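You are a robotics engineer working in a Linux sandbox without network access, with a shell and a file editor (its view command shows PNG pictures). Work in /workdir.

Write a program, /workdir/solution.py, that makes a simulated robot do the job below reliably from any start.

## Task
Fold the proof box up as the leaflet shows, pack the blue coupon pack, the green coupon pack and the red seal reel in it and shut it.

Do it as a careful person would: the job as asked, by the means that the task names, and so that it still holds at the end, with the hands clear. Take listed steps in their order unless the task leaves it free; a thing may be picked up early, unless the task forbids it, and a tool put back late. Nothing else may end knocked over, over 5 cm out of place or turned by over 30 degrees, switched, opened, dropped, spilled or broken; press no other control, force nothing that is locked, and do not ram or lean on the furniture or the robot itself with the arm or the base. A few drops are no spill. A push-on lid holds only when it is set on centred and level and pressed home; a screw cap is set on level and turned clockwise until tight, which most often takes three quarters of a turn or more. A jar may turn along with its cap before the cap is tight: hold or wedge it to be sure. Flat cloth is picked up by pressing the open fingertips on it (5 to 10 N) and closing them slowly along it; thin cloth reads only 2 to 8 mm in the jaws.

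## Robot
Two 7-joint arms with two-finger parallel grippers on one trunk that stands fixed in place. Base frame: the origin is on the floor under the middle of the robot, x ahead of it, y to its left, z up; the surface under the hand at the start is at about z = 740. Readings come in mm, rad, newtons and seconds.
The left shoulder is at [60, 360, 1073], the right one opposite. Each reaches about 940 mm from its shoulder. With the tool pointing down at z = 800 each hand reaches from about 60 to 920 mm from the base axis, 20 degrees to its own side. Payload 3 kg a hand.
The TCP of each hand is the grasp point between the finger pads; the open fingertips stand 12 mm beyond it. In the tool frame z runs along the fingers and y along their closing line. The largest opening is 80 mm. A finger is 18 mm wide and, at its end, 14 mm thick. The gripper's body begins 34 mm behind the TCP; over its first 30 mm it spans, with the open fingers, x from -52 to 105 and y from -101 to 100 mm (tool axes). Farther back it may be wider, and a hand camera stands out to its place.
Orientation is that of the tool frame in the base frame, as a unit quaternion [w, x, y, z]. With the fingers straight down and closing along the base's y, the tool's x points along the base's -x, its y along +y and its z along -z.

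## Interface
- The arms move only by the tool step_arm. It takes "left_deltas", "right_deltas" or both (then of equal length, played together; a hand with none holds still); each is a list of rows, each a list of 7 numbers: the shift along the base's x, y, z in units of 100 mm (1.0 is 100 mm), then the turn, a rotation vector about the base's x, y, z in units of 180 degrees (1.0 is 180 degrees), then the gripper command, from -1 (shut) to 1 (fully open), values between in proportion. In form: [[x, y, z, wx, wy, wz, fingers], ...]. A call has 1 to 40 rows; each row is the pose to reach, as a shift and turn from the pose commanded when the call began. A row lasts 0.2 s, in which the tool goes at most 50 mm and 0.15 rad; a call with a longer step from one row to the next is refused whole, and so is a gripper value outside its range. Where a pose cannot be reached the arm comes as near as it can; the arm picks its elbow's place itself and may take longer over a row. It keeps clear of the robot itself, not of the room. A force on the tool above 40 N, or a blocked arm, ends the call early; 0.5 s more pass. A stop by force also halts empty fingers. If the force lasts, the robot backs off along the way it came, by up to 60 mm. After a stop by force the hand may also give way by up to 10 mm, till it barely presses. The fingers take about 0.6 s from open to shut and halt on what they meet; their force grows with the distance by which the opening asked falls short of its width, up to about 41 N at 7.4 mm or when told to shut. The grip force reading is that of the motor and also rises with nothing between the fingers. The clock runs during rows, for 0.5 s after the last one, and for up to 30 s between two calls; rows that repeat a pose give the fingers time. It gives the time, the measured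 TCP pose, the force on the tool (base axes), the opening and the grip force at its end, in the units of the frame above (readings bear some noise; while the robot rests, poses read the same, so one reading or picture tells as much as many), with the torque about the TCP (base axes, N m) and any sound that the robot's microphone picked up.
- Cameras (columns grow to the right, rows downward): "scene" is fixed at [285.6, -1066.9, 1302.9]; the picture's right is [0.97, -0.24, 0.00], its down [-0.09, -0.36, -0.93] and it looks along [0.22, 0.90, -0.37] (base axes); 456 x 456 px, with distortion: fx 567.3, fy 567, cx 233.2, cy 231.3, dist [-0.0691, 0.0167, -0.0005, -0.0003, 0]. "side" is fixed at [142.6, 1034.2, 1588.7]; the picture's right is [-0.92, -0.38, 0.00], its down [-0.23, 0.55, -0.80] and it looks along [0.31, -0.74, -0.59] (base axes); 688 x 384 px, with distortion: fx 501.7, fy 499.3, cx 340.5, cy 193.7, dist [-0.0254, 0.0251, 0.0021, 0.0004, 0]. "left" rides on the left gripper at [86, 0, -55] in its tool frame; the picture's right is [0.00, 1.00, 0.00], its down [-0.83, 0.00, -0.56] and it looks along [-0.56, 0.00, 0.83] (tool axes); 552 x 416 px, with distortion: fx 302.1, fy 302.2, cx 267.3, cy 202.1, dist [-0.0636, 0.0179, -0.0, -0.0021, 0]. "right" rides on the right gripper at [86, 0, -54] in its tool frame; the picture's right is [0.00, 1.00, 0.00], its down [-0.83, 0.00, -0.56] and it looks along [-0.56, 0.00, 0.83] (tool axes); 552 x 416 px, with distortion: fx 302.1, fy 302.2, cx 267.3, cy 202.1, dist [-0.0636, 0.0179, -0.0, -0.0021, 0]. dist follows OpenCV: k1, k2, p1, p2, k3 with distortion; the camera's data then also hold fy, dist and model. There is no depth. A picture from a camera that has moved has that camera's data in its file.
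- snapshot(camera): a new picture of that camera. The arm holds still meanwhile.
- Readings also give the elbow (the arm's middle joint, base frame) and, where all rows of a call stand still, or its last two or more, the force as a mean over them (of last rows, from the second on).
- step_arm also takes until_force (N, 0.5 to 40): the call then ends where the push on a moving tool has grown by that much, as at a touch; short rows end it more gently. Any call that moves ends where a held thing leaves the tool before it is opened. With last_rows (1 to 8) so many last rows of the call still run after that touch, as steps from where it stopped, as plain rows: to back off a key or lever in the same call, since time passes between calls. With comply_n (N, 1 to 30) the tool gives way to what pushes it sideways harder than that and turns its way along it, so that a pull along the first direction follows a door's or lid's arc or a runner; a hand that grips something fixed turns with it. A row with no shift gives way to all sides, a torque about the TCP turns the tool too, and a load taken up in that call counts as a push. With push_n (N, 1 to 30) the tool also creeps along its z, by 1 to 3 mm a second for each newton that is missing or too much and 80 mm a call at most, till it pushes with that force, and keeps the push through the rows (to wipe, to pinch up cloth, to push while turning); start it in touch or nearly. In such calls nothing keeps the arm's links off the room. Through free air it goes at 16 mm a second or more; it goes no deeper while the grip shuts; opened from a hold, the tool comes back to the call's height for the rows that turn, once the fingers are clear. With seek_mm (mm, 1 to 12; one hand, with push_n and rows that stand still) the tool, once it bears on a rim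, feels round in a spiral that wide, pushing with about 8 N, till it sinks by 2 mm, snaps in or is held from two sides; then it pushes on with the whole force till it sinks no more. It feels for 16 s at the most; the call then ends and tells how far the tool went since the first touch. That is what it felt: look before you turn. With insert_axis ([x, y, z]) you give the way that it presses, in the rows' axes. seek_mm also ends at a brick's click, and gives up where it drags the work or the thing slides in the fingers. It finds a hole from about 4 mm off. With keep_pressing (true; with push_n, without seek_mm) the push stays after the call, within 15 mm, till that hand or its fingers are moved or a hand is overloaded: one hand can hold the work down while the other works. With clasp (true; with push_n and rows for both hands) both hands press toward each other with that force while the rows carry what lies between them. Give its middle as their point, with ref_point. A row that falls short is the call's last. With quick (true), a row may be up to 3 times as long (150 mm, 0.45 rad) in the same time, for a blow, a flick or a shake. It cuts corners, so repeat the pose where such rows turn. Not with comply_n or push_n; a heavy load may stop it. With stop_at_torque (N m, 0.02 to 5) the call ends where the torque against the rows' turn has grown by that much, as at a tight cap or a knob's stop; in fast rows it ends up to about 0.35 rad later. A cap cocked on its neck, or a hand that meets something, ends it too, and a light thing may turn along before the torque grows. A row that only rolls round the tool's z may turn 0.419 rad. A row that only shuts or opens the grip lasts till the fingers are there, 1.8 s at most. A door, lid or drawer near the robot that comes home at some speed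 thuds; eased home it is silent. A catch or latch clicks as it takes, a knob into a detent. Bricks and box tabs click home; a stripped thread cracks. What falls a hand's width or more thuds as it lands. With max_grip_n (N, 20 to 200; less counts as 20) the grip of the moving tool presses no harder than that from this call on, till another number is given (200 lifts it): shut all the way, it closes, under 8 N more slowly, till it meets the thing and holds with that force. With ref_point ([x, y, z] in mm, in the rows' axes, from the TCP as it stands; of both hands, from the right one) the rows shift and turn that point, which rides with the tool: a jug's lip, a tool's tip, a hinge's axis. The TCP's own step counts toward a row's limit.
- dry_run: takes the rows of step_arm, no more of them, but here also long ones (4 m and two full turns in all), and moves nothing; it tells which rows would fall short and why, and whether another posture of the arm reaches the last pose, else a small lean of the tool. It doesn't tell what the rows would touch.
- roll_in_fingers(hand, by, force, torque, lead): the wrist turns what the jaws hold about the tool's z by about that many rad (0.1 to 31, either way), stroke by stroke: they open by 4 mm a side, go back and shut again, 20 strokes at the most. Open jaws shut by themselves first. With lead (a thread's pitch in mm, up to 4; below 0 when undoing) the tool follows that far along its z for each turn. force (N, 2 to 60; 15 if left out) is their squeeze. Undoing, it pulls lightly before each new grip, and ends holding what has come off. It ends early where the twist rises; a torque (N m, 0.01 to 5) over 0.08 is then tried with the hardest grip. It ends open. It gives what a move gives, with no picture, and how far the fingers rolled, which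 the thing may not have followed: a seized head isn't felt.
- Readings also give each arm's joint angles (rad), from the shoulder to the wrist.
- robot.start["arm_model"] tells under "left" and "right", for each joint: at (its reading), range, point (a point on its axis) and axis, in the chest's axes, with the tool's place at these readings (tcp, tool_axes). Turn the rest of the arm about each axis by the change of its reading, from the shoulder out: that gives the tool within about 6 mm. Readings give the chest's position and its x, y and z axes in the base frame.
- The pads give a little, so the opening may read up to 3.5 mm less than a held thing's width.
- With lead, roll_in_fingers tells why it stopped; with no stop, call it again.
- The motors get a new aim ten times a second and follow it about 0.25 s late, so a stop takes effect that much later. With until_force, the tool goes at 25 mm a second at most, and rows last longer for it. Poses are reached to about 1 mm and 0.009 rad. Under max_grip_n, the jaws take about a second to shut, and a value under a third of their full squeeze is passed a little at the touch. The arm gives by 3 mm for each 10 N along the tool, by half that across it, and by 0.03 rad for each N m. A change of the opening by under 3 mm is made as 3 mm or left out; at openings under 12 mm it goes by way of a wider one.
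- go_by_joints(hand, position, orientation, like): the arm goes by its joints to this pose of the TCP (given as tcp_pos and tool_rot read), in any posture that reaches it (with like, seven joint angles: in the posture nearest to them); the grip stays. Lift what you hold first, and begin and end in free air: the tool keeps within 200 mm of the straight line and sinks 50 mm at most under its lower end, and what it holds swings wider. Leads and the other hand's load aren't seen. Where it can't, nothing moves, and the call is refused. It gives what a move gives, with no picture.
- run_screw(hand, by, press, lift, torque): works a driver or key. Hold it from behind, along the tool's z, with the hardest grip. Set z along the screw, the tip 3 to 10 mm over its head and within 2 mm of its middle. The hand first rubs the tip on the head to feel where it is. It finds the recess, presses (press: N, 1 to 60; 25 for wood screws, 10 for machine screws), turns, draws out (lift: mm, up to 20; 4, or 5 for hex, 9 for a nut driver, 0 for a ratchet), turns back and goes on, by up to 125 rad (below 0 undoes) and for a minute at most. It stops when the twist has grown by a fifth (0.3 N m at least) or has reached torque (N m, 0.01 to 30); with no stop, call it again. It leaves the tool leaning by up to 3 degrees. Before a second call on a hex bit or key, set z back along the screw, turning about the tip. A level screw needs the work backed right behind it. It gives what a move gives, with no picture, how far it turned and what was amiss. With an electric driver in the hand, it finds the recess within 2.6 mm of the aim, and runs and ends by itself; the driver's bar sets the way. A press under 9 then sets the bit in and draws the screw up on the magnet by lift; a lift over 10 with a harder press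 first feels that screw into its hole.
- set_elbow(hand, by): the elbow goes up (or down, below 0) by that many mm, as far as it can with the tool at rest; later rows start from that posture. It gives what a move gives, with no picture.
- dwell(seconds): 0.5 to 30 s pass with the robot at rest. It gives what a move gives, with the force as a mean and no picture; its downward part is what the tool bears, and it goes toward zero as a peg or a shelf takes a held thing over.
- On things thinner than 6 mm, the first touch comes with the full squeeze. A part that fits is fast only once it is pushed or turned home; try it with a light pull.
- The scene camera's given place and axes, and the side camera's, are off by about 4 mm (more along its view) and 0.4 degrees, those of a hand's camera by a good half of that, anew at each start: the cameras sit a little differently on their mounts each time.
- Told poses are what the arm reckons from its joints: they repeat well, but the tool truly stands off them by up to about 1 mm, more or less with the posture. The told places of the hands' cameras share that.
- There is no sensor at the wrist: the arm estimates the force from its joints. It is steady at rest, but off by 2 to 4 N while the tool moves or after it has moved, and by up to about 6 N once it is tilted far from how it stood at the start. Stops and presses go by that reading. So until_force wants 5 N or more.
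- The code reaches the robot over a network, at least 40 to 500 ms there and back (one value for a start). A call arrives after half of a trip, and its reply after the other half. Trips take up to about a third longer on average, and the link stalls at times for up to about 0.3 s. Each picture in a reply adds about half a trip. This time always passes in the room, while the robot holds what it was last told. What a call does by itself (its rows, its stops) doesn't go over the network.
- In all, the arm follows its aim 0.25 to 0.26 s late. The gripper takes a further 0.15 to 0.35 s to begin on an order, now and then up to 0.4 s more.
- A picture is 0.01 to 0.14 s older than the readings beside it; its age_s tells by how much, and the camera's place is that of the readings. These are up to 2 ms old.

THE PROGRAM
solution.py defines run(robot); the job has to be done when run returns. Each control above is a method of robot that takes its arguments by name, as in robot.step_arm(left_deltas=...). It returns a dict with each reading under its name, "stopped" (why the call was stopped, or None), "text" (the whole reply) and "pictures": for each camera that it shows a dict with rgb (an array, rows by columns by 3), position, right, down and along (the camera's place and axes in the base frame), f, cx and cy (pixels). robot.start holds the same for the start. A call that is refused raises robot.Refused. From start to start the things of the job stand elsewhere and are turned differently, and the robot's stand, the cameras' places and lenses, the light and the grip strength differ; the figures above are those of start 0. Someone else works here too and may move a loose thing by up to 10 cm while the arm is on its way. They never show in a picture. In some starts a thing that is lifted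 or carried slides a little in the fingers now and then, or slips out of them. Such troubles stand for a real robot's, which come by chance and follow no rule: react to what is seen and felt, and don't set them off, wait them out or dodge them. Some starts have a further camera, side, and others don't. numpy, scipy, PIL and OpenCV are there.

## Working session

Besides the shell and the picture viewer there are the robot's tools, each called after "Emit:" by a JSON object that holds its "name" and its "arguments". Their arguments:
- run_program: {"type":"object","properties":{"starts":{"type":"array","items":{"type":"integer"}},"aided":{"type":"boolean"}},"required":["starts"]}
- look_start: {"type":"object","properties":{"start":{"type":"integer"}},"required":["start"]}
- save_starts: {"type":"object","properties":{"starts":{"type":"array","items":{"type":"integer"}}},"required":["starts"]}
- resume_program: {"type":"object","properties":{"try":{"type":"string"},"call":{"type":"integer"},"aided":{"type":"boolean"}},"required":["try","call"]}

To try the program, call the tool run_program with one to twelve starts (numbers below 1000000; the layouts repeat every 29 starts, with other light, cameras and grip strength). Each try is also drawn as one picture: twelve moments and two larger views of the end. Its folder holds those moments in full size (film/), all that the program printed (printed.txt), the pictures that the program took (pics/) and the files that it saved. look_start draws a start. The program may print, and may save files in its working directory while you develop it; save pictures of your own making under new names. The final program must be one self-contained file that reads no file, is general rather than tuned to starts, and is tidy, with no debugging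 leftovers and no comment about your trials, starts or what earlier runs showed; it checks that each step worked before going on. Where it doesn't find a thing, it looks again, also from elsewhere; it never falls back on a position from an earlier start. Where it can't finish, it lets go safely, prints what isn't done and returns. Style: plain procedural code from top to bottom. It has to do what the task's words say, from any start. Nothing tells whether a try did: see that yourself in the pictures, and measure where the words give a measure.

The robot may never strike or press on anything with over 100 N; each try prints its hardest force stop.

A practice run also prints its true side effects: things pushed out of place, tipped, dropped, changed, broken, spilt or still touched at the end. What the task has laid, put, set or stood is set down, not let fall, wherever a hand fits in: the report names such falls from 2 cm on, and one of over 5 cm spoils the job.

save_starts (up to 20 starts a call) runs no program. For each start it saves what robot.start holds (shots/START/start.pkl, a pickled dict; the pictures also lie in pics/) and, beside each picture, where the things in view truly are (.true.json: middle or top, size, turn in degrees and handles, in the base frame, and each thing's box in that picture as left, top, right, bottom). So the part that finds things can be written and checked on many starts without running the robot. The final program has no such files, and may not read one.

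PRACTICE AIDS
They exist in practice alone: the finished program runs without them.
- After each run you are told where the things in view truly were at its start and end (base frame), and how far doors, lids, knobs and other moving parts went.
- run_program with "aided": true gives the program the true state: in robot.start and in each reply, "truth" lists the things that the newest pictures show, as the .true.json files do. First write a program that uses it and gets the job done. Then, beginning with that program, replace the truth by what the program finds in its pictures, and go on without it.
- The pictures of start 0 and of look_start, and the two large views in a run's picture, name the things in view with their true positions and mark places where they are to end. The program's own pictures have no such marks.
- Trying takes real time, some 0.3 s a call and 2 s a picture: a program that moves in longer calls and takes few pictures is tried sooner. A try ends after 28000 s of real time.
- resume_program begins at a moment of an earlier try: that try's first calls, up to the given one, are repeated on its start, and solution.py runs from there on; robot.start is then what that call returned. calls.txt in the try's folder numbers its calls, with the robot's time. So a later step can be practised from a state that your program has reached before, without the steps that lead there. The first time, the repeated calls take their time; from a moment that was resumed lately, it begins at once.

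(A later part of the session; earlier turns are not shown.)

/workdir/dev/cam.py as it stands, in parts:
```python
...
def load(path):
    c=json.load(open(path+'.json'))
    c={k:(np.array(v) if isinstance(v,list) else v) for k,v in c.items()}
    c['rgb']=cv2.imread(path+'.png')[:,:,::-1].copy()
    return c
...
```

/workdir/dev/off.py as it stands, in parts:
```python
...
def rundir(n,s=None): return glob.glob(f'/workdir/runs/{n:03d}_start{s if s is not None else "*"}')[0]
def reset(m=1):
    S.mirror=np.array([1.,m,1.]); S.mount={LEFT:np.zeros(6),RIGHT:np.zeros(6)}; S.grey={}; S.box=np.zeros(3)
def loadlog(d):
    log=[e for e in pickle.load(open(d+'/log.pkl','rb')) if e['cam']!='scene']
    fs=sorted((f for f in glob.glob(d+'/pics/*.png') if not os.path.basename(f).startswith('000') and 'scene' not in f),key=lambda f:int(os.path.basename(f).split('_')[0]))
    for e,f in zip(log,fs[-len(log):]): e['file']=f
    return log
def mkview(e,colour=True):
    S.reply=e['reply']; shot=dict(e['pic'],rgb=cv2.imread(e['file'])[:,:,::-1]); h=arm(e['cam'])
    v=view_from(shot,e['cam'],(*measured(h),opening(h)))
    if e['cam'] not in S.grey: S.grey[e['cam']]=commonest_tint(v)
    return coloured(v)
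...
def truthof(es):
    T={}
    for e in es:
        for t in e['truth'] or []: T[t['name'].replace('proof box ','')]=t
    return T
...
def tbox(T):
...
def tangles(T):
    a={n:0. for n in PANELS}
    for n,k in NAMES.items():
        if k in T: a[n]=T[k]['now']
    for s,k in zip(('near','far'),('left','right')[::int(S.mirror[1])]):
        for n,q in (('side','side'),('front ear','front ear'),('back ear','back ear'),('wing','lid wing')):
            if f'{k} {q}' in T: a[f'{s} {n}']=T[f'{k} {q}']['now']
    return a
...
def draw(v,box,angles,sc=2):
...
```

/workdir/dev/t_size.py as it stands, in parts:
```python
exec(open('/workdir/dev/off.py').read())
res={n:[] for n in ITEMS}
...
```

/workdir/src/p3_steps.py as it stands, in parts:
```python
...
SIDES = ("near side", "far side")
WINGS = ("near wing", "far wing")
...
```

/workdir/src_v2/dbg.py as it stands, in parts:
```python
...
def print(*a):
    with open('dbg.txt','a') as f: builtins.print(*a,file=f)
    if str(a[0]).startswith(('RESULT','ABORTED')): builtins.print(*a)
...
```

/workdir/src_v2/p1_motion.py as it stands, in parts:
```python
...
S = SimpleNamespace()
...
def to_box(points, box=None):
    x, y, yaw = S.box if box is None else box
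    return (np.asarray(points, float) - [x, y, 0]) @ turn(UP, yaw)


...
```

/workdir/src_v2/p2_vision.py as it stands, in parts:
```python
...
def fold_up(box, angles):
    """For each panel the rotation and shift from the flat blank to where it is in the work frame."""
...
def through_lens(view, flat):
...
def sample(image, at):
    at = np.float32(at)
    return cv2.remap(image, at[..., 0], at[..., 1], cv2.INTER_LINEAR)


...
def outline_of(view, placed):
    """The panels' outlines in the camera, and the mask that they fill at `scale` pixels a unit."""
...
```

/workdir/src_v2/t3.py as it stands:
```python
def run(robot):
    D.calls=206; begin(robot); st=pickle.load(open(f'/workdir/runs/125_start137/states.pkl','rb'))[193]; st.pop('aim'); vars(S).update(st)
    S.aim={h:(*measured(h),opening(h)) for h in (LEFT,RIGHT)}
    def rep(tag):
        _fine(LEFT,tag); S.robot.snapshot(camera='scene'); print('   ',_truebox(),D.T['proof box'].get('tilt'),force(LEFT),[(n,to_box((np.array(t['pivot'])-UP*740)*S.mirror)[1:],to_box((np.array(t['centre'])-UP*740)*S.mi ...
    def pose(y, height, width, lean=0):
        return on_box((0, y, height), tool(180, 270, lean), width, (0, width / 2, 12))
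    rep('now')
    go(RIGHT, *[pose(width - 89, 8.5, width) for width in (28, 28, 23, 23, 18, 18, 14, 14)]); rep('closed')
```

```bash
cd /workdir && cat src/dbg.py src/t2.py src/t5.py src/t3.py; cat dev/off.py; cat dev/sum.sh
```

```text
# ---------------------------------------------------------------- DEBUG (not part of the final file)
import pickle, traceback, sys
np.set_printoptions(suppress=True, precision=1, linewidth=150)
D = SimpleNamespace(T={}, n=0, log=[], seen=set(), calls=0, elbows=False)
import builtins
def print(*a):
    with open('dbg.txt','a') as f: builtins.print(*a,file=f)
    if str(a[0]).startswith(('RESULT','ABORTED')): builtins.print(*a)
def _caller():
    names=[f.name for f in traceback.extract_stack() if f.filename==__file__ and not f.name.startswith('_') and f.name not in('run','move','go','touch','step_arm','snapshot','dwell','<module>','<lambda>','<listcomp>','<dictcomp>','attempt','call','look','look_with_both','overlook')]
    return '/'.join(names[-3:])
def elbow_swing(hand):
    shoulder = np.array(S.robot.start["arm_model"][arm(hand)]["point"][0]) + S.reply["chest position"]
    reach = np.cross(np.array(S.reply[arm(hand) + "_tcp_pos"]) - shoulder, UP)
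    return abs((S.reply[arm(hand) + "_elbow"] - shoulder) @ reach) / np.linalg.norm(reach)
class _Proxy:
    def __init__(s, robot): s.r=robot; s.start=dict(robot.start); s.start.setdefault('arm_model',{'left':{'point':[[60,360,0]]},'right':{'point':[[60,-360,0]]}}); s.Refused=robot.Refused; s._note(robot.start)
    def _note(s, r):
        if r.get('truth'):
            D.seen=set()
            for t in r['truth']:
                n=t['name'].replace('proof box ',''); D.T[n]=t; D.seen.add(n)
    def __getattr__(s, name):
        def call(**kw):
            r=getattr(s.r,name)(**kw); s._note(r); D.calls+=1
            if name=='snapshot':
                D.n+=1
                pic={k:v for k,v in r['pictures'][kw['camera']].items() if k!='rgb'}
                D.log.append(dict(call=D.calls,cam=kw['camera'],pic=pic,truth=r.get('truth'),who=_caller(),mirror=S.mirror[1],box=np.array(S.box),angles=dict(getattr(S,'angles',{})),
                                  reply={k:v for k,v in S.reply.items() if k not in('pictures','truth','text','arm_model')}))
                pickle.dump(D.log,open('log.pkl','wb'))
            elif name=='step_arm':
                extra=[l for l in r['text'].split('\n') if not l.startswith(('time','left_','right_','chest','stopped','left joints','right joints','stops so far','truth'))]
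                bad='out of reach' in r['text'] or (r['stopped'] and 'as much' not in r['stopped'])
                if bad or any('thud' in l or 'click' in l for l in extra):
                    print(f"  #{D.calls} [{r['time']:.0f}] {_caller()}", (r['stopped'] or '')[:100], *[l[:160] for l in extra], *[(h[0],np.array(r[h+'_tcp_pos']).round().tolist(),r[h+'_force']) for h in ('left','right') if h+'_deltas' in kw])
            if name=='go_by_joints': print(f'  #{D.calls} go_by_joints',kw['hand'],r['stopped'] or '')
            if D.elbows and name!='snapshot' and name!='dry_run' and 'left_elbow' in r:
                S.reply=r
                for h in (LEFT,RIGHT):
                    e=elbow_swing(h)
                    if abs(e-D.sw.get(h,0))>70: print(f'  #{D.calls} {_caller()} {name} {h} elbow swing {e:.0f}',r[arm(h)+'_joint angles']); D.sw[h]=e
            return r
        return call
_PIV={'right side':(91.5,0),'left side':(-91.5,0),'front wall':(0,-86.5),'back wall':(0,86.5)}
def _truebox():
    T={n:D.T[n] for n in D.seen}; m=S.mirror[1]
    P=[(0,0)] if 'proof box' in T else []; Q=[T['proof box']['centre'][:2]] if P else []
    for n in _PIV:
        if n in T: P.append(_PIV[n]); Q.append(T[n]['pivot'][:2])
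    if 'lid' in T and abs(T.get('back wall',{'now':9})['now'])<3: P.append((0,134.5)); Q.append(T['lid']['pivot'][:2])
    if 'lid flap' in T and abs(T['lid flap']['pivot'][2]-741.5)<8: P.append((0,297.7)); Q.append(T['lid flap']['pivot'][:2])
    if len(P)<3: return None
    P=np.array(P,float)@[1,1j]; Q=np.array(Q,float)@[1,1j]
    e=np.sum((Q-Q.mean())*np.conj(P-P.mean())); e/=abs(e); o=Q.mean()-e*P.mean(); yaw=np.degrees(np.angle(e))
    if m<0: yaw=(180-yaw+180)%360-180
    return np.array([o.real,o.imag*m,yaw])
def _state():
    return ' '.join((''.join(x[0] for x in k.split()) if k!='lid' else k)+'=%d'%round(t['now']) for k,t in sorted(D.T.items()) if 'now' in t and k in D.seen and abs(t['now'])>0.6)
_begin=begin
def begin(robot):
    P=_Proxy(robot)
    if 'left_tcp_pos' not in P.start: P.start.update({k:v for k,v in robot.dwell(seconds=0.5).items() if k!='pictures'}); D.calls+=1
    _begin(P)
_locate=locate
def locate():
    try: v=_locate()
    finally:
        t=_truebox(); ab=lambda k:(''.join(x[0] for x in k.split()) if k not in('lid','flap') else k)
        tr={k:x for k,x in (y.split('=') for y in _state().split())}; new=' '.join(f'{k}={x}' for k,x in tr.items() if abs(int(x)-int(D.tr.get(k,0)))>1); D.tr.update(tr)
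        print(f'#{D.calls} {_caller().replace("/locate","").replace("do_the_job/","").replace("persist/","")}:',S.box,'err',(S.box-t) if t is not None else '','|',' '.join('%s=%d'%(ab(k),round(a)) for k,a in S.angles.items() if a and k not in S.fixed),'| TRUE',new)
        D.states[D.calls]=pickle.loads(pickle.dumps({k:v for k,v in vars(S).items() if k not in('robot','reply')})); pickle.dump(D.states,open('states.pkl','wb'))
    return v
D.states={}; D.sw={}; D.tr={}
_sight_closely=sight_closely
def sight_closely(hand,name):
    R=_sight_closely(hand,name); r=R[1]; t=D.T.get(name)
    print(f'  #{D.calls} sight {name[:4]}',S.places[name],round(r),'size',round(R[0]),'err',(S.places[name]-np.array(t['centre'][:2])*S.mirror[:2],round(t['centre'][2]),round((r-t['yaw']*S.mirror[1]+90)%180-90) if 'yaw' in t else '') if t else '')
    return R
_let_go=let_go
def let_go():
    e=sys.exc_info()[1]
    print('  TROUBLE',D.calls,[(f.name,f.lineno) for f in traceback.extract_tb(e.__traceback__)][1:] if e else ''); S.robot.r.snapshot(camera='scene'); D.calls+=1
    D.troubles+=1
    if D.troubles>D.max_troubles: raise SystemExit
    _let_go()
D.troubles=0; D.max_troubles=9
_take_stock=take_stock
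def take_stock():
    _take_stock(); print('stock: goal',S.goal,'edge',S.edge,{k[:4]:v.round().tolist() for k,v in S.places.items()})
def _resume(robot,run,call,**more):
    global take_stock,in_the_way
    D.calls=call; begin(robot); st=pickle.load(open(f'/workdir/runs/{run}/states.pkl','rb'))[call]; vars(S).update(st); vars(S).update(more)
    take_stock=lambda:None
    if S.calibrated: in_the_way=lambda n:False
def _peek(h,tag=''):
    look(h); print('  peek',D.calls,tag,_truebox(),_state(),'tilt',D.T.get('proof box',{}).get('tilt'),force(LEFT),force(RIGHT))
def _fine(h,tag=''):
    look(h); T=D.T; print('  fine',D.calls,tag,' '.join('%s=%.1f'%(''.join(x[0] for x in k.split()),t['now']) for k,t in sorted(T.items()) if 'now' in t and k in D.seen and abs(t['now'])>3),'| tip',tip(other(h)),'w',opening(other(h)),S.reply[arm(other(h))+'_grip_force'],force(other(h)),'clicks',S.clicks)
def _job():
    try: print('RESULT',do_the_job()); lift_hands(200)
    except SystemExit: print('ABORTED')
def _trace(hand,eye,names,scene=False):
    """peek after each move of `hand` made inside the named functions"""
    global move
    inner=move
    def traced(ways,**kw):
        r=inner(ways,**kw)
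        st=[f for f in traceback.extract_stack() if f.name in names]
        if st and list(ways)==[hand] and sum(f.name=='traced' for f in traceback.extract_stack())==1:
            _fine(eye,f'L{st[-1].lineno} {"STOP" if r else ""}')
            if scene: S.robot.r.snapshot(camera='scene'); D.calls+=1
        return r
    move=traced
def _lidtrace(names):
    global move
    inner=move
    def traced(ways,**kw):
        try: r=inner(ways,**kw)
        finally:
            st=[f for f in traceback.extract_stack() if f.name in names]
            if st and sum(f.name=='traced' for f in traceback.extract_stack())==1 and not any(f.name in('start_lid','hold_tray','locate') for f in traceback.extract_stack()):
                S.robot.snapshot(camera='scene'); T=D.T; m=S.mirror
                g=lambda n:(round(T[n]['now'],1) if n in D.seen else None)
                pv=lambda n:(to_box((np.array(T[n]['pivot'])-UP*740)*m)[1:] if n in D.seen else None)
                print(f'  {D.calls} L{st[-1].lineno}',list(ways)[0][0],'bw',_bw(),'lid',g('lid'),'lf',g('lid flap'),'ears',g('left back ear'),g('right back ear'),'tilt',T.get('proof box',{}).get('tilt'),'fwY',pv('front wall'),'flaphinge',pv('lid flap'),'L',tip(LEFT,(-9,0,12))[1:],force(LEFT)[1:],'R',tip(RIGHT,(-9,0,12))[1:],force(RIGHT)[1:])
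        return r
    move=traced
def _bw():
    """back wall angle from the truth, also where the wall itself is not in view"""
    T=D.T
    if 'back wall' in D.seen: return round(T['back wall']['now'],1)
    if 'lid' in D.seen: return round(float(np.degrees(np.arcsin(np.clip((T['lid']['pivot'][2]-741.5)/48,-1,1)))))
_back_wall_seen=back_wall_seen
def back_wall_seen():
    r=_back_wall_seen(); print(f'  #{D.calls} back_wall_seen',r,'true',_bw(),D.T['lid']['now']); D.checks+=1; return 0 if D.checks==D.force_fallback else r
D.force_fallback=0; D.checks=0
def _drop(name,x,y,heading,tries=4):
    """carries the item over a point of the box frame, lets it fall and runs the recovery"""
    D.max_troubles=999
    locate(); hand=pick(name); h=box_height()+24
    go(hand,shifted(hand,UP*(h-tip(hand)[2])),step=25)
    go(hand,*[on_box((x,y,h),tool(heading),0)]*2,step=30)
    S.held=None; grip(hand,ITEMS[name].width+6,max_grip_n=200); S.lost.add(name); S.off_seat.pop(name,None)
    _let_go(); S.troubled=True
    overlook(); t=D.T[name]
    print(f'DROP {name[:4]} at {x,y,heading} -> pic {D.n}',to_box((np.array(t['centre'])-UP*740)*S.mirror),{k:t[k] for k in('yaw','tilt') if k in t})
    ok=persist(lambda: S.off_seat.get(name, np.inf) < 5, pack, name, squarely=False,tries=tries); t=D.T[name]
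    print('DROPPED',ok,to_box((np.array(t['centre'])-UP*740)*S.mirror),{k:t[k] for k in('yaw','tilt') if k in t},_state())
    return ok
_propped_up=propped_up
def propped_up(hand,name):
    r=_propped_up(hand,name)
    if r: print('  propped',round(r),D.T[name]['centre'][2]-740 if name in D.T else '')
    return r
def run(robot):
    begin(robot); _job()
import random
def _inject(p,names,seed):
    global move
    inner=move; rnd=random.Random(seed)
    def faulty(ways,step=40,swing=0.14,**kw):
        st=[f for f in traceback.extract_stack()]
        nm=[f.name for f in st]
        low=min(tip(h)[2] for h in ways)<70 and any(np.min([q[0][2] for q in w])<80 for w in ways.values())
        if low and nm.count('faulty')==1 and any(n in names for n in nm) and 'let_go' not in nm and 'locate' not in nm and rnd.random()<p and D.troubles<D.budget:
            rows=rows_along(ways,step,swing); n=rnd.randint(1,len(next(iter(rows.values()))))
            inner({h:r[:n] for h,r in rows.items()},step*1.01,swing*1.01,**kw)
            for h in ways: resync(h)
            print(f'  INJECT #{D.calls}',[(f.name,f.lineno) for f in st if f.name in names],f'row {n}/{len(next(iter(rows.values())))}',_state())
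            raise Trouble('injected stop')
        return inner(ways,step,swing,**kw)
    move=faulty
def run(robot):
    begin(robot); D.max_troubles=16; D.budget=9
    _inject(0.022,('slide_box','hold','pry','fold','fold_lengthwise','turn_ear_in','raise_front','push_front_over','squeeze_front','start_lid','swing_back_wall_up','fold_back_wall','swing_lid','tuck_flap','shut'),int(abs(robot.start['left_tcp_pos'][0]*10+robot.start['right_tcp_pos'][1]*1000)))
    _job()
CASES={}
def run(robot):
    run_,call=open('/workdir/case.txt').read().split()[:2]
    _resume(robot,run_,int(call))
    S.unsure = [[dict(zip(FRONT, (wall, *bends))) for wall in (12, 30, 50, 70, 90)
                 for bends in ((5, 0), (30, 10), (50, 25), (55, 55), (90, 90))]]
    S.troubled=False
    locate()
    _trace(RIGHT,LEFT,['catch_front','squeeze_front','push_front_over'],scene=False)
    print('RESULT',persist(latched, roll_front, tries=1),_state())
# offline helpers: exec the program parts, rebuild views from a run's log
import pickle,glob,os,sys,time,json
for f in ('p1_motion','p2_vision','p3_steps'):
    if os.path.exists(f'/workdir/src/{f}.py'): exec(open(f'/workdir/src/{f}.py').read())
np.set_printoptions(suppress=True,precision=1,linewidth=170)
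def rundir(n,s=None): return glob.glob(f'/workdir/runs/{n:03d}_start{s if s is not None else "*"}')[0]
def reset(m=1):
    S.mirror=np.array([1.,m,1.]); S.mount={LEFT:np.zeros(6),RIGHT:np.zeros(6)}; S.grey={}; S.box=np.zeros(3)
def loadlog(d):
    log=[e for e in pickle.load(open(d+'/log.pkl','rb')) if e['cam']!='scene']
    fs=sorted((f for f in glob.glob(d+'/pics/*.png') if not os.path.basename(f).startswith('000') and 'scene' not in f),key=lambda f:int(os.path.basename(f).split('_')[0]))
    for e,f in zip(log,fs[-len(log):]): e['file']=f
    return log
def mkview(e,colour=True):
    S.reply=e['reply']; shot=dict(e['pic'],rgb=cv2.imread(e['file'])[:,:,::-1]); h=arm(e['cam'])
    v=view_from(shot,e['cam'],(*measured(h),opening(h)))
    if e['cam'] not in S.grey: S.grey[e['cam']]=commonest_tint(v)
    return coloured(v)
NAMES={'front wall':'front wall','wall top':'wall top','inner wall':'inner wall','back wall':'back wall','lid':'lid','flap':'lid flap'}
def truthof(es):
    T={}
    for e in es:
        for t in e['truth'] or []: T[t['name'].replace('proof box ','')]=t
    return T
PIV={'right side':(91.5,0),'left side':(-91.5,0),'front wall':(0,-86.5),'back wall':(0,86.5)}
def tbox(T):
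    m=S.mirror[1]
    P=[(0,0)] if 'proof box' in T else []; Q=[T['proof box']['centre'][:2]] if P else []
    for n in PIV:
        if n in T: P.append(PIV[n]); Q.append(T[n]['pivot'][:2])
    if 'lid' in T and abs(T.get('back wall',{'now':9})['now'])<3: P.append((0,134.5)); Q.append(T['lid']['pivot'][:2])
    if 'lid flap' in T and abs(T['lid flap']['pivot'][2]-741.5)<8: P.append((0,297.7)); Q.append(T['lid flap']['pivot'][:2])
    if len(P)<3: return np.full(3,np.nan)
    P=np.array(P,float)@[1,1j]; Q=np.array(Q,float)@[1,1j]
    e=np.sum((Q-Q.mean())*np.conj(P-P.mean())); e/=abs(e); o=Q.mean()-e*P.mean(); yaw=np.degrees(np.angle(e))
    if m<0: yaw=(180-yaw+180)%360-180
    return np.array([o.real,o.imag*m,yaw])
def tangles(T):
    a={n:0. for n in PANELS}
    for n,k in NAMES.items():
        if k in T: a[n]=T[k]['now']
    for s,k in zip(('near','far'),('left','right')[::int(S.mirror[1])]):
        for n,q in (('side','side'),('front ear','front ear'),('back ear','back ear'),('wing','lid wing')):
            if f'{k} {q}' in T: a[f'{s} {n}']=T[f'{k} {q}']['now']
    return a
FLAT={n:0. for n in PANELS}
def draw(v,box,angles,sc=2):
    im=np.clip(v.rgb[...,::-1]*min(2,125/np.median(v.rgb)),0,255).astype(np.uint8); im[v.clear==0]//=2
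    im=cv2.resize(im,None,fx=sc,fy=sc,interpolation=cv2.INTER_CUBIC)
    pl=fold_up(box,angles); e=edges_seen(v,pl,4)
    for n,(R,t) in pl.items():
        P=PRISMS[n][len(PRISMS[n])//2:]@R.T+t
        Q=np.concatenate([a+(b-a)*np.linspace(0,1,8)[:,None] for a,b in zip(P,np.roll(P,-1,0))])
        cv2.polylines(im,[np.int32(((pixels(v,Q)+.5)*sc-.5)*16)],True,(255,255,0),1,cv2.LINE_AA,4)
    for p in through_lens(v,e.target): cv2.circle(im,tuple(np.int32((p+.5)*sc)),2,(0,0,255),-1)
    return im[::-1,::-1]
#!/bin/sh
# summary of troubles in a run
for d in /workdir/runs/$1_*; do echo "== $(basename $d) $(tail -1 $d/dbg.txt | cut -c1-80)"; grep "thud\|limit\|out of reach\|^[a-z ]*: [a-z]" $d/dbg.txt | grep -v "^stock" | sed 's/(the readings are from//; s/the commanded pose is now the measured.*//; s/the force on the tool passed its//' | cut -c1-150; grep "^#" $d/dbg.txt | grep -v "pack\|persist\|slide\|stock\|calib" | awk '{print $2}' | sed 's,/.*,,; s/://' | uniq -c | awk '($1>1 && $2!~/side|wing/) || $1>2 {print "   repeated:",$0}'; done
```

```bash
cd /workdir && cut -c1-220 runs/137_start155/dbg.txt | head -50; cut -c1-220 runs/137_start157/dbg.txt | tail -32
```

```text
#21 take_stock/take_stock: [ 546.7 -121.    -8.4] err [-0.1  0.3  0.1] |  | TRUE 
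stock: goal [ 502. -114.    0.] edge 342.0 {'blue': [456.0, -400.0], 'gree': [602.0, -390.0], 'red ': [531.0, 312.0]}
  #24 sight blue [ 454.6 -400.7] -76 size 49 err (array([ 0.6, -1.7]), 750, 0)
  #39 sight gree [ 603.7 -390.1] 19 size 49 err (array([0.7, 1.9]), 750, -1)
#61 slide_box: [ 509.2 -114.1   -3.5] err [-0.   0.5  0.1] |  | TRUE 
#71 slide_box: [ 503.4 -114.2   -0.7] err [-0.2  0.4  0.2] |  | TRUE 
#84 calibrate_cameras: [ 504.  -112.9   -0.6] err [0.4 1.7 0.3] |  | TRUE 
  INJECT #98 [('fold_lengthwise', 1023), ('fold', 1000), ('pry', 970)] row 1/1 
fold side near side: injected stop
  TROUBLE 98 [('fold_side', 1033), ('fold_lengthwise', 1023), ('fold', 1000), ('pry', 970), ('go', 176), ('faulty', 1683)]
#109 persist: [ 508.6 -112.3   -0.2] err [0.2 2.1 0.1] | ns=32 | TRUE rs=2
  #128 go_by_joints right 
#130 fold_side/fold_lengthwise: [ 510.  -111.8   -0.2] err [0.5 1.8 0.3] | ns=0 | TRUE 
  INJECT #153 [('fold_lengthwise', 1023), ('fold', 1003)] row 2/2 rs=29
fold side near side: injected stop
  TROUBLE 153 [('fold_side', 1033), ('fold_lengthwise', 1023), ('fold', 1003), ('go', 176), ('faulty', 1683)]
#164 persist: [ 515.1 -110.2   -0.4] err [0.6 1.7 0.4] | ns=12 | TRUE rs=10
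#174 slide_box: [ 502.8 -114.2   -0.1] err [0.4 1.7 0.2] | ns=10 | TRUE 
  INJECT #177 [('fold_lengthwise', 1022), ('hold', 921)] row 1/2 rs=10
fold side near side: injected stop
  TROUBLE 177 [('fold_side', 1033), ('fold_lengthwise', 1022), ('hold', 921), ('go', 176), ('faulty', 1683)]
#188 persist: [ 502.6 -114.2   -0.1] err [0.3 1.7 0.2] | ns=10 | TRUE 
RESULT the near side is not up; the box is not folded, packed or shut
#35 calibrate_cameras: [ 561.7 -115.8    1.1] err [1.1 1.6 0. ] |  | TRUE 
  INJECT #56 [('fold_lengthwise', 1023), ('fold', 1003)] row 1/2 ls=11
fold side near side: injected stop
  TROUBLE 56 [('fold_side', 1033), ('fold_lengthwise', 1023), ('fold', 1003), ('go', 176), ('faulty', 1683)]
#67 persist: [ 566.2 -114.6    1. ] err [0.8 1.9 0. ] | ns=31 | TRUE 
  INJECT #83 [('fold_lengthwise', 1023), ('fold', 1009)] row 2/4 ls=1
#87 fold_side/fold_lengthwise: [ 567.2 -114.2    1. ] err [ 0.8  1.4 -0. ] | ns=-2 | TRUE 
  #116 go_by_joints left 
#118 fold_side/fold_lengthwise: [ 568.9 -113.4    0.7] err [1.1 1.3 0. ] | ns=87 | TRUE lbe=-11 lfe=-11 ls=86
#128 slide_box: [ 560.8 -113.8    0.5] err [1.2 1.6 0.2] | ns=87 | TRUE 
#157 fold_side/fold_lengthwise: [ 560.7 -115.1    0.4] err [1.2 1.5 0.1] | ns=87 fs=86 | TRUE rbe=-10 rfe=-10 rs=86
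#199 fold_ears: [ 564.6 -115.3    0.9] err [1.1 1.4 0. ] | ns=88 fs=87 | TRUE lbe=96 lfe=84 rbe=93 rfe=85
#226 raise_front: [ 564.8 -115.3    0.7] err [1.1 1.6 0. ] | fw=18 ns=88 fs=87 | TRUE fw=13 wt=10
  #240 [426] roll_front/squeeze_front/faulty stopped in row 8 (right hand): the held thing left the tool; the commanded pose is now the measured  ('r', [566.0, -198.0, 761.0], [-0.4, 0.9, 0.5])
  #244 [434] roll_front/latch/faulty stopped in row 12 (right hand): the force on the tool changed by as much as was asked; the commanded heard: click, click ('r', [567.0, -198.0, 758.0], [-0.3, 1.9, 1.0])
#252 roll_front: [ 564.7 -113.7    0.8] err [1.4 1.  0.2] |  | TRUE fw=89 iw=90 lfe=90 ls=89 rfe=90 rs=89 wt=89
  #275 back_wall_seen 60 true 68 17.8
  #278 back_wall_seen 85 true 90 16.5
  #289 go_by_joints left 
#291 fold_back_wall: [ 566.1 -114.8    0.8] err [1.4 1.3 0.1] | bw=-1 lid=7 | TRUE lid=5
  INJECT #300 [('fold_lengthwise', 1023), ('fold', 1000), ('pry', 962)] row 1/1 iw=89 lbe=95 ls=89 lid=3 lf=1 rbe=92 rfe=90 rs=89
fold wing near wing: injected stop
  TROUBLE 300 [('fold_wing', 1037), ('fold_lengthwise', 1023), ('fold', 1000), ('pry', 962), ('go', 176), ('faulty', 1683)]
#311 persist: [ 564.8 -114.5   -0.3] err [1.2 0.8 0.1] | bw=-2 lid=8 nw=30 | TRUE 
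#331 fold_wing/fold_lengthwise: [ 565.5 -114.9   -0.4] err [1.2 1.  0.3] | bw=-2 lid=9 nw=28 | TRUE 
  INJECT #343 [('fold_lengthwise', 1023), ('fold', 1003)] row 2/2 bw=1 iw=89 lbe=95 ls=89 lid=2 lf=1 rbe=92 rfe=90 rs=89
fold wing near wing: injected stop
  TROUBLE 343 [('fold_wing', 1037), ('fold_lengthwise', 1023), ('fold', 1003), ('go', 176), ('faulty', 1683)]
#354 persist: [ 565.  -114.2   -1.6] err [1.3 0.9 0.2] | bw=-2 lid=9 nw=28 | TRUE 
  #374 go_by_joints right 
#376 fold_wing/fold_lengthwise: [ 565.8 -114.4   -1.6] err [ 1.4  1.  -0.1] | bw=-1 lid=9 nw=26 | TRUE 
RESULT the lid's near wing is not folded; the box is not packed or shut
```

```bash
cd /workdir && ls runs | awk -F_ '{print $1}' | uniq -c | awk '$1>=6' | tr '\n' ';'; nproc; cat > dev/lcases.py <<'EOF'
# collect locate calls (pairs of views) with prior state and truth
exec(open('/workdir/dev/off.py').read())
import re as _re
def cases(d):
    if not os.path.exists(d+'/states.pkl') or not os.path.exists(d+'/log.pkl'): return
    st=pickle.load(open(d+'/states.pkl','rb')); log=loadlog(d); calls=sorted(st)
    for i in range(len(log)-1):
        a,b=log[i],log[i+1]
        if b['call'] in st and a['call']==b['call']-1 and a['truth'] is not None:
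            k=calls.index(b['call'])
            if k==0: continue
            yield dict(d=d,call=b['call'],es=(a,b),after=st[b['call']],before=st[calls[k-1]],who=b['who'],log=log,i=i)
def setup(c):
    reset(c['es'][0]['mirror']); af=c['after']
    S.mount=dict(af['mount']); S.grey=dict(af['grey']); S.fixed=set(af['fixed'])
    S.box=np.array(c['es'][0]['box']); S.angles=dict(c['es'][0]['angles']); S.unsure=[]
    return [mkview(e) for e in c['es']]
def truth(c):
    T=truthof(c['es']); return tbox(T),tangles(T),T
EOF
cat > dev/l1.py <<'EOF'
exec(open('/workdir/dev/lcases.py').read())
for s,call,name in ((155,109,'near side'),(157,67,'near side'),(157,311,'near wing'),(157,331,'near wing'),(157,354,'near wing'),(161,144,None),(161,185,None),(162,122,None),(162,173,None),(163,84,None),(163,135,None),(156,159,None)):
    c=[c for c in cases(rundir(137,s)) if c['call']==call]
    if not c: print('none',s,call); continue
    c=c[0]; views=setup(c); tb,ta,T=truth(c)
    name=name or [n for n in SIDES+WINGS if S.angles[n]<80][0]
    print(s,call,c['who'],name,'prior',S.box,'true',tb,'ta',ta[name],'got',round(c['after']['angles'][name]),{k:round(v) for k,v in S.angles.items() if v and k not in S.fixed})
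    for label,box in(('prior',S.box),('after',c['after']['box'])):
        S.box=box
        across = np.stack(np.meshgrid(np.arange(-1, 1, 0.008), np.arange(-0.7, 0.7, 0.008)), -1)
        ch=[{name:a} for a in range(0,106,7)]; sc=np.zeros(len(ch))
        for view in views:
            at = through_lens(view, across)
            evidence = (2 * sample(view.card, at) - 1) * sample(view.clear, at)
            for i, choice in enumerate(ch):
                covered = outline_of(view, fold_up(S.box, {**S.angles, **choice}))[1]
                sc[i] += (evidence * covered(across)).sum()
        print('   ',label,(sc-sc.max()).round().astype(int))
EOF
python3 dev/l1.py
```

```text
      6 074;     10 091;     12 105;     12 106;     12 110;     12 111;     12 117;     12 125;     12 136;     12 137;2
155 109 persist/locate/locate near side prior [ 504.  -112.9   -0.6] true [ 508.4 -114.5   -0.3] ta 2.1 got 32 {}
    prior [ -198  -252  -293  -308  -289  -254   -21     0  -411  -936 -1537 -2198 -2882 -3595 -4238 -4247]
    after [    0  -148  -215  -228  -145  -139  -396  -808 -1241 -1816 -2418 -3048 -3686 -4421 -4950 -4942]
157 67 persist/locate/locate near side prior [ 561.7 -115.8    1.1] true [ 565.4 -116.4    1. ] ta 0.8 got 31 {}
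    prior [ -145  -212  -248  -261  -264  -223  -124     0  -364  -837 -1428 -2069 -2746 -3437 -4103 -4109]
    after [    0  -100  -160  -186  -158  -106  -293  -630 -1064 -1616 -2200 -2851 -3484 -4148 -4749 -4747]
157 311 persist/locate/locate near wing prior [ 566.1 -114.8    0.8] true [ 563.6 -115.4   -0.3] ta 0.0 got 30 {'back wall': -1, 'lid': 7}
    prior [ -141  -161  -161  -140   -96   -44     0   -66  -191  -364  -565  -791 -1020 -1266 -1489 -1492]
    after [    0   -23   -22   -14    -8   -22  -102  -212  -378  -555  -767  -985 -1232 -1449 -1675 -1675]
157 331 fold_lengthwise/locate/locate near wing prior [ 564.8 -114.5   -0.3] true [ 564.3 -115.9   -0.7] ta 0.0 got 28 {'back wall': -2, 'lid': 8, 'near wing': 30}
    prior [  -38   -75   -72   -52   -21     0   -60  -164  -326  -503  -710  -941 -1182 -1396 -1636 -1636]
    after [    0   -25   -22   -15    -1   -33  -124  -236  -384  -564  -793  -995 -1238 -1486 -1715 -1715]
157 354 persist/locate/locate near wing prior [ 565.5 -114.9   -0.4] true [ 563.7 -115.1   -1.8] ta 0.0 got 28 {'back wall': -2, 'lid': 9, 'near wing': 28}
    prior [ -193  -215  -214  -195  -149   -83     0   -16  -130  -287  -490  -691  -917 -1164 -1354 -1356]
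    after [  -10   -18   -15     0     0   -14  -130  -227  -381  -554  -749  -972 -1213 -1453 -1627 -1628]
161 144 persist/locate/locate far side prior [ 507.  -111.    -0.6] true [ 500.8 -110.9   -0.6] ta 1.0 got 63 {'near side': 87, 'far side': -1}
    prior [ -180  -297  -415  -506  -543  -555  -562  -511  -413  -315   -93     0  -301  -672 -1050 -1469]
    after [    0  -167  -325  -403  -419  -438  -438  -406  -288  -113  -226  -485  -868 -1212 -1611 -2025]
161 185 persist/locate/locate far side prior [ 501.2 -111.3   -0.5] true [ 497.9 -111.9   -0.8] ta 0.5 got 64 {'near side': 87, 'far side': 0}
    prior [  -58  -193  -317  -391  -447  -449  -437  -408  -291  -192     0  -156  -464  -857 -1228 -1648]
    after [    0  -172  -288  -360  -417  -435  -413  -374  -301  -153  -210  -470  -766 -1132 -1499 -1977]
162 122 persist/locate/locate far side prior [ 565.5 -115.3    0.4] true [ 559.4 -115.9    0.2] ta 1.1 got 62 {'near side': 87}
    prior [  -69  -186  -317  -385  -422  -437  -419  -378  -293  -166     0   -55  -351  -715 -1110 -1534]
    after [    0  -138  -253  -324  -351  -365  -372  -293  -224  -130  -252  -558  -877 -1236 -1626 -2094]
162 173 persist/locate/locate far side prior [ 559.9 -117.1   -0.1] true [ 551.6 -117.7   -0.5] ta 10.6 got 54 {'near side': 86, 'far side': 0}
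    prior [  -74  -160  -233  -364  -386  -369  -376  -377  -258  -135     0  -124  -432  -823 -1196 -1682]
    after [ -146     0   -44  -135  -186  -199  -185  -123   -88  -221  -440  -742 -1119 -1477 -1864 -2322]
163 84 persist/locate/locate near side prior [ 570.5 -112.6   -1.3] true [ 575.2 -111.4   -1.5] ta 0.0 got 32 {}
    prior [ -153  -253  -297  -302  -254  -178     0   -96  -482  -952 -1477 -2027 -2616 -3234 -3779 -3786]
    after [    0   -72  -121  -129  -110  -121  -326  -649 -1065 -1549 -2075 -2637 -3217 -3803 -4212 -4203]
163 135 persist/locate/locate near side prior [ 575.5 -111.1   -1.8] true [ 579.8 -109.9   -1.4] ta 0.6 got 32 {'near side': -2}
    prior [  -76  -168  -202  -215  -181   -84     0  -180  -553 -1010 -1541 -2091 -2681 -3299 -3841 -3842]
    after [    0   -72  -106  -124  -115  -129  -330  -673 -1082 -1554 -2071 -2633 -3200 -3799 -4212 -4205]
156 159 persist/locate/locate near wing prior [ 557.7 -115.6   -0.9] true [ 572.2 -124.4   -1.4] ta 0.1 got 0 {'near side': 87, 'far side': 86}
    prior [-729 -760 -754 -742 -693 -607 -511 -382 -215  -77    0 -145 -324 -517 -702 -702]
    after [    0   -17   -31   -38   -55  -128  -237  -363  -538  -727  -942 -1157 -1406 -1632 -1722 -1722]
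```

```bash
cd /workdir && cat > dev/l2.py <<'EOF'
exec(open('/workdir/dev/lcases.py').read())
ims=[]
for s,call in ((157,331),(155,109)):
    c=[c for c in cases(rundir(137,s)) if c['call']==call][0]
    views=setup(c); tb,ta,T=truth(c)
    print([to_box(v.position) for v in views])
    ims.append(np.hstack([draw(v,c['after']['box'],c['after']['angles'],1) for v in views]))
cv2.imwrite('dev/a.png',np.vstack(ims))
EOF
python3 dev/l2.py
```

```text
[array([-55.1, 215.9, 310.6]), array([-52.5, -46.1, 308.8])]
[array([-56.6, 215.1, 308.5]), array([-52.4, -45.4, 310.3])]
```

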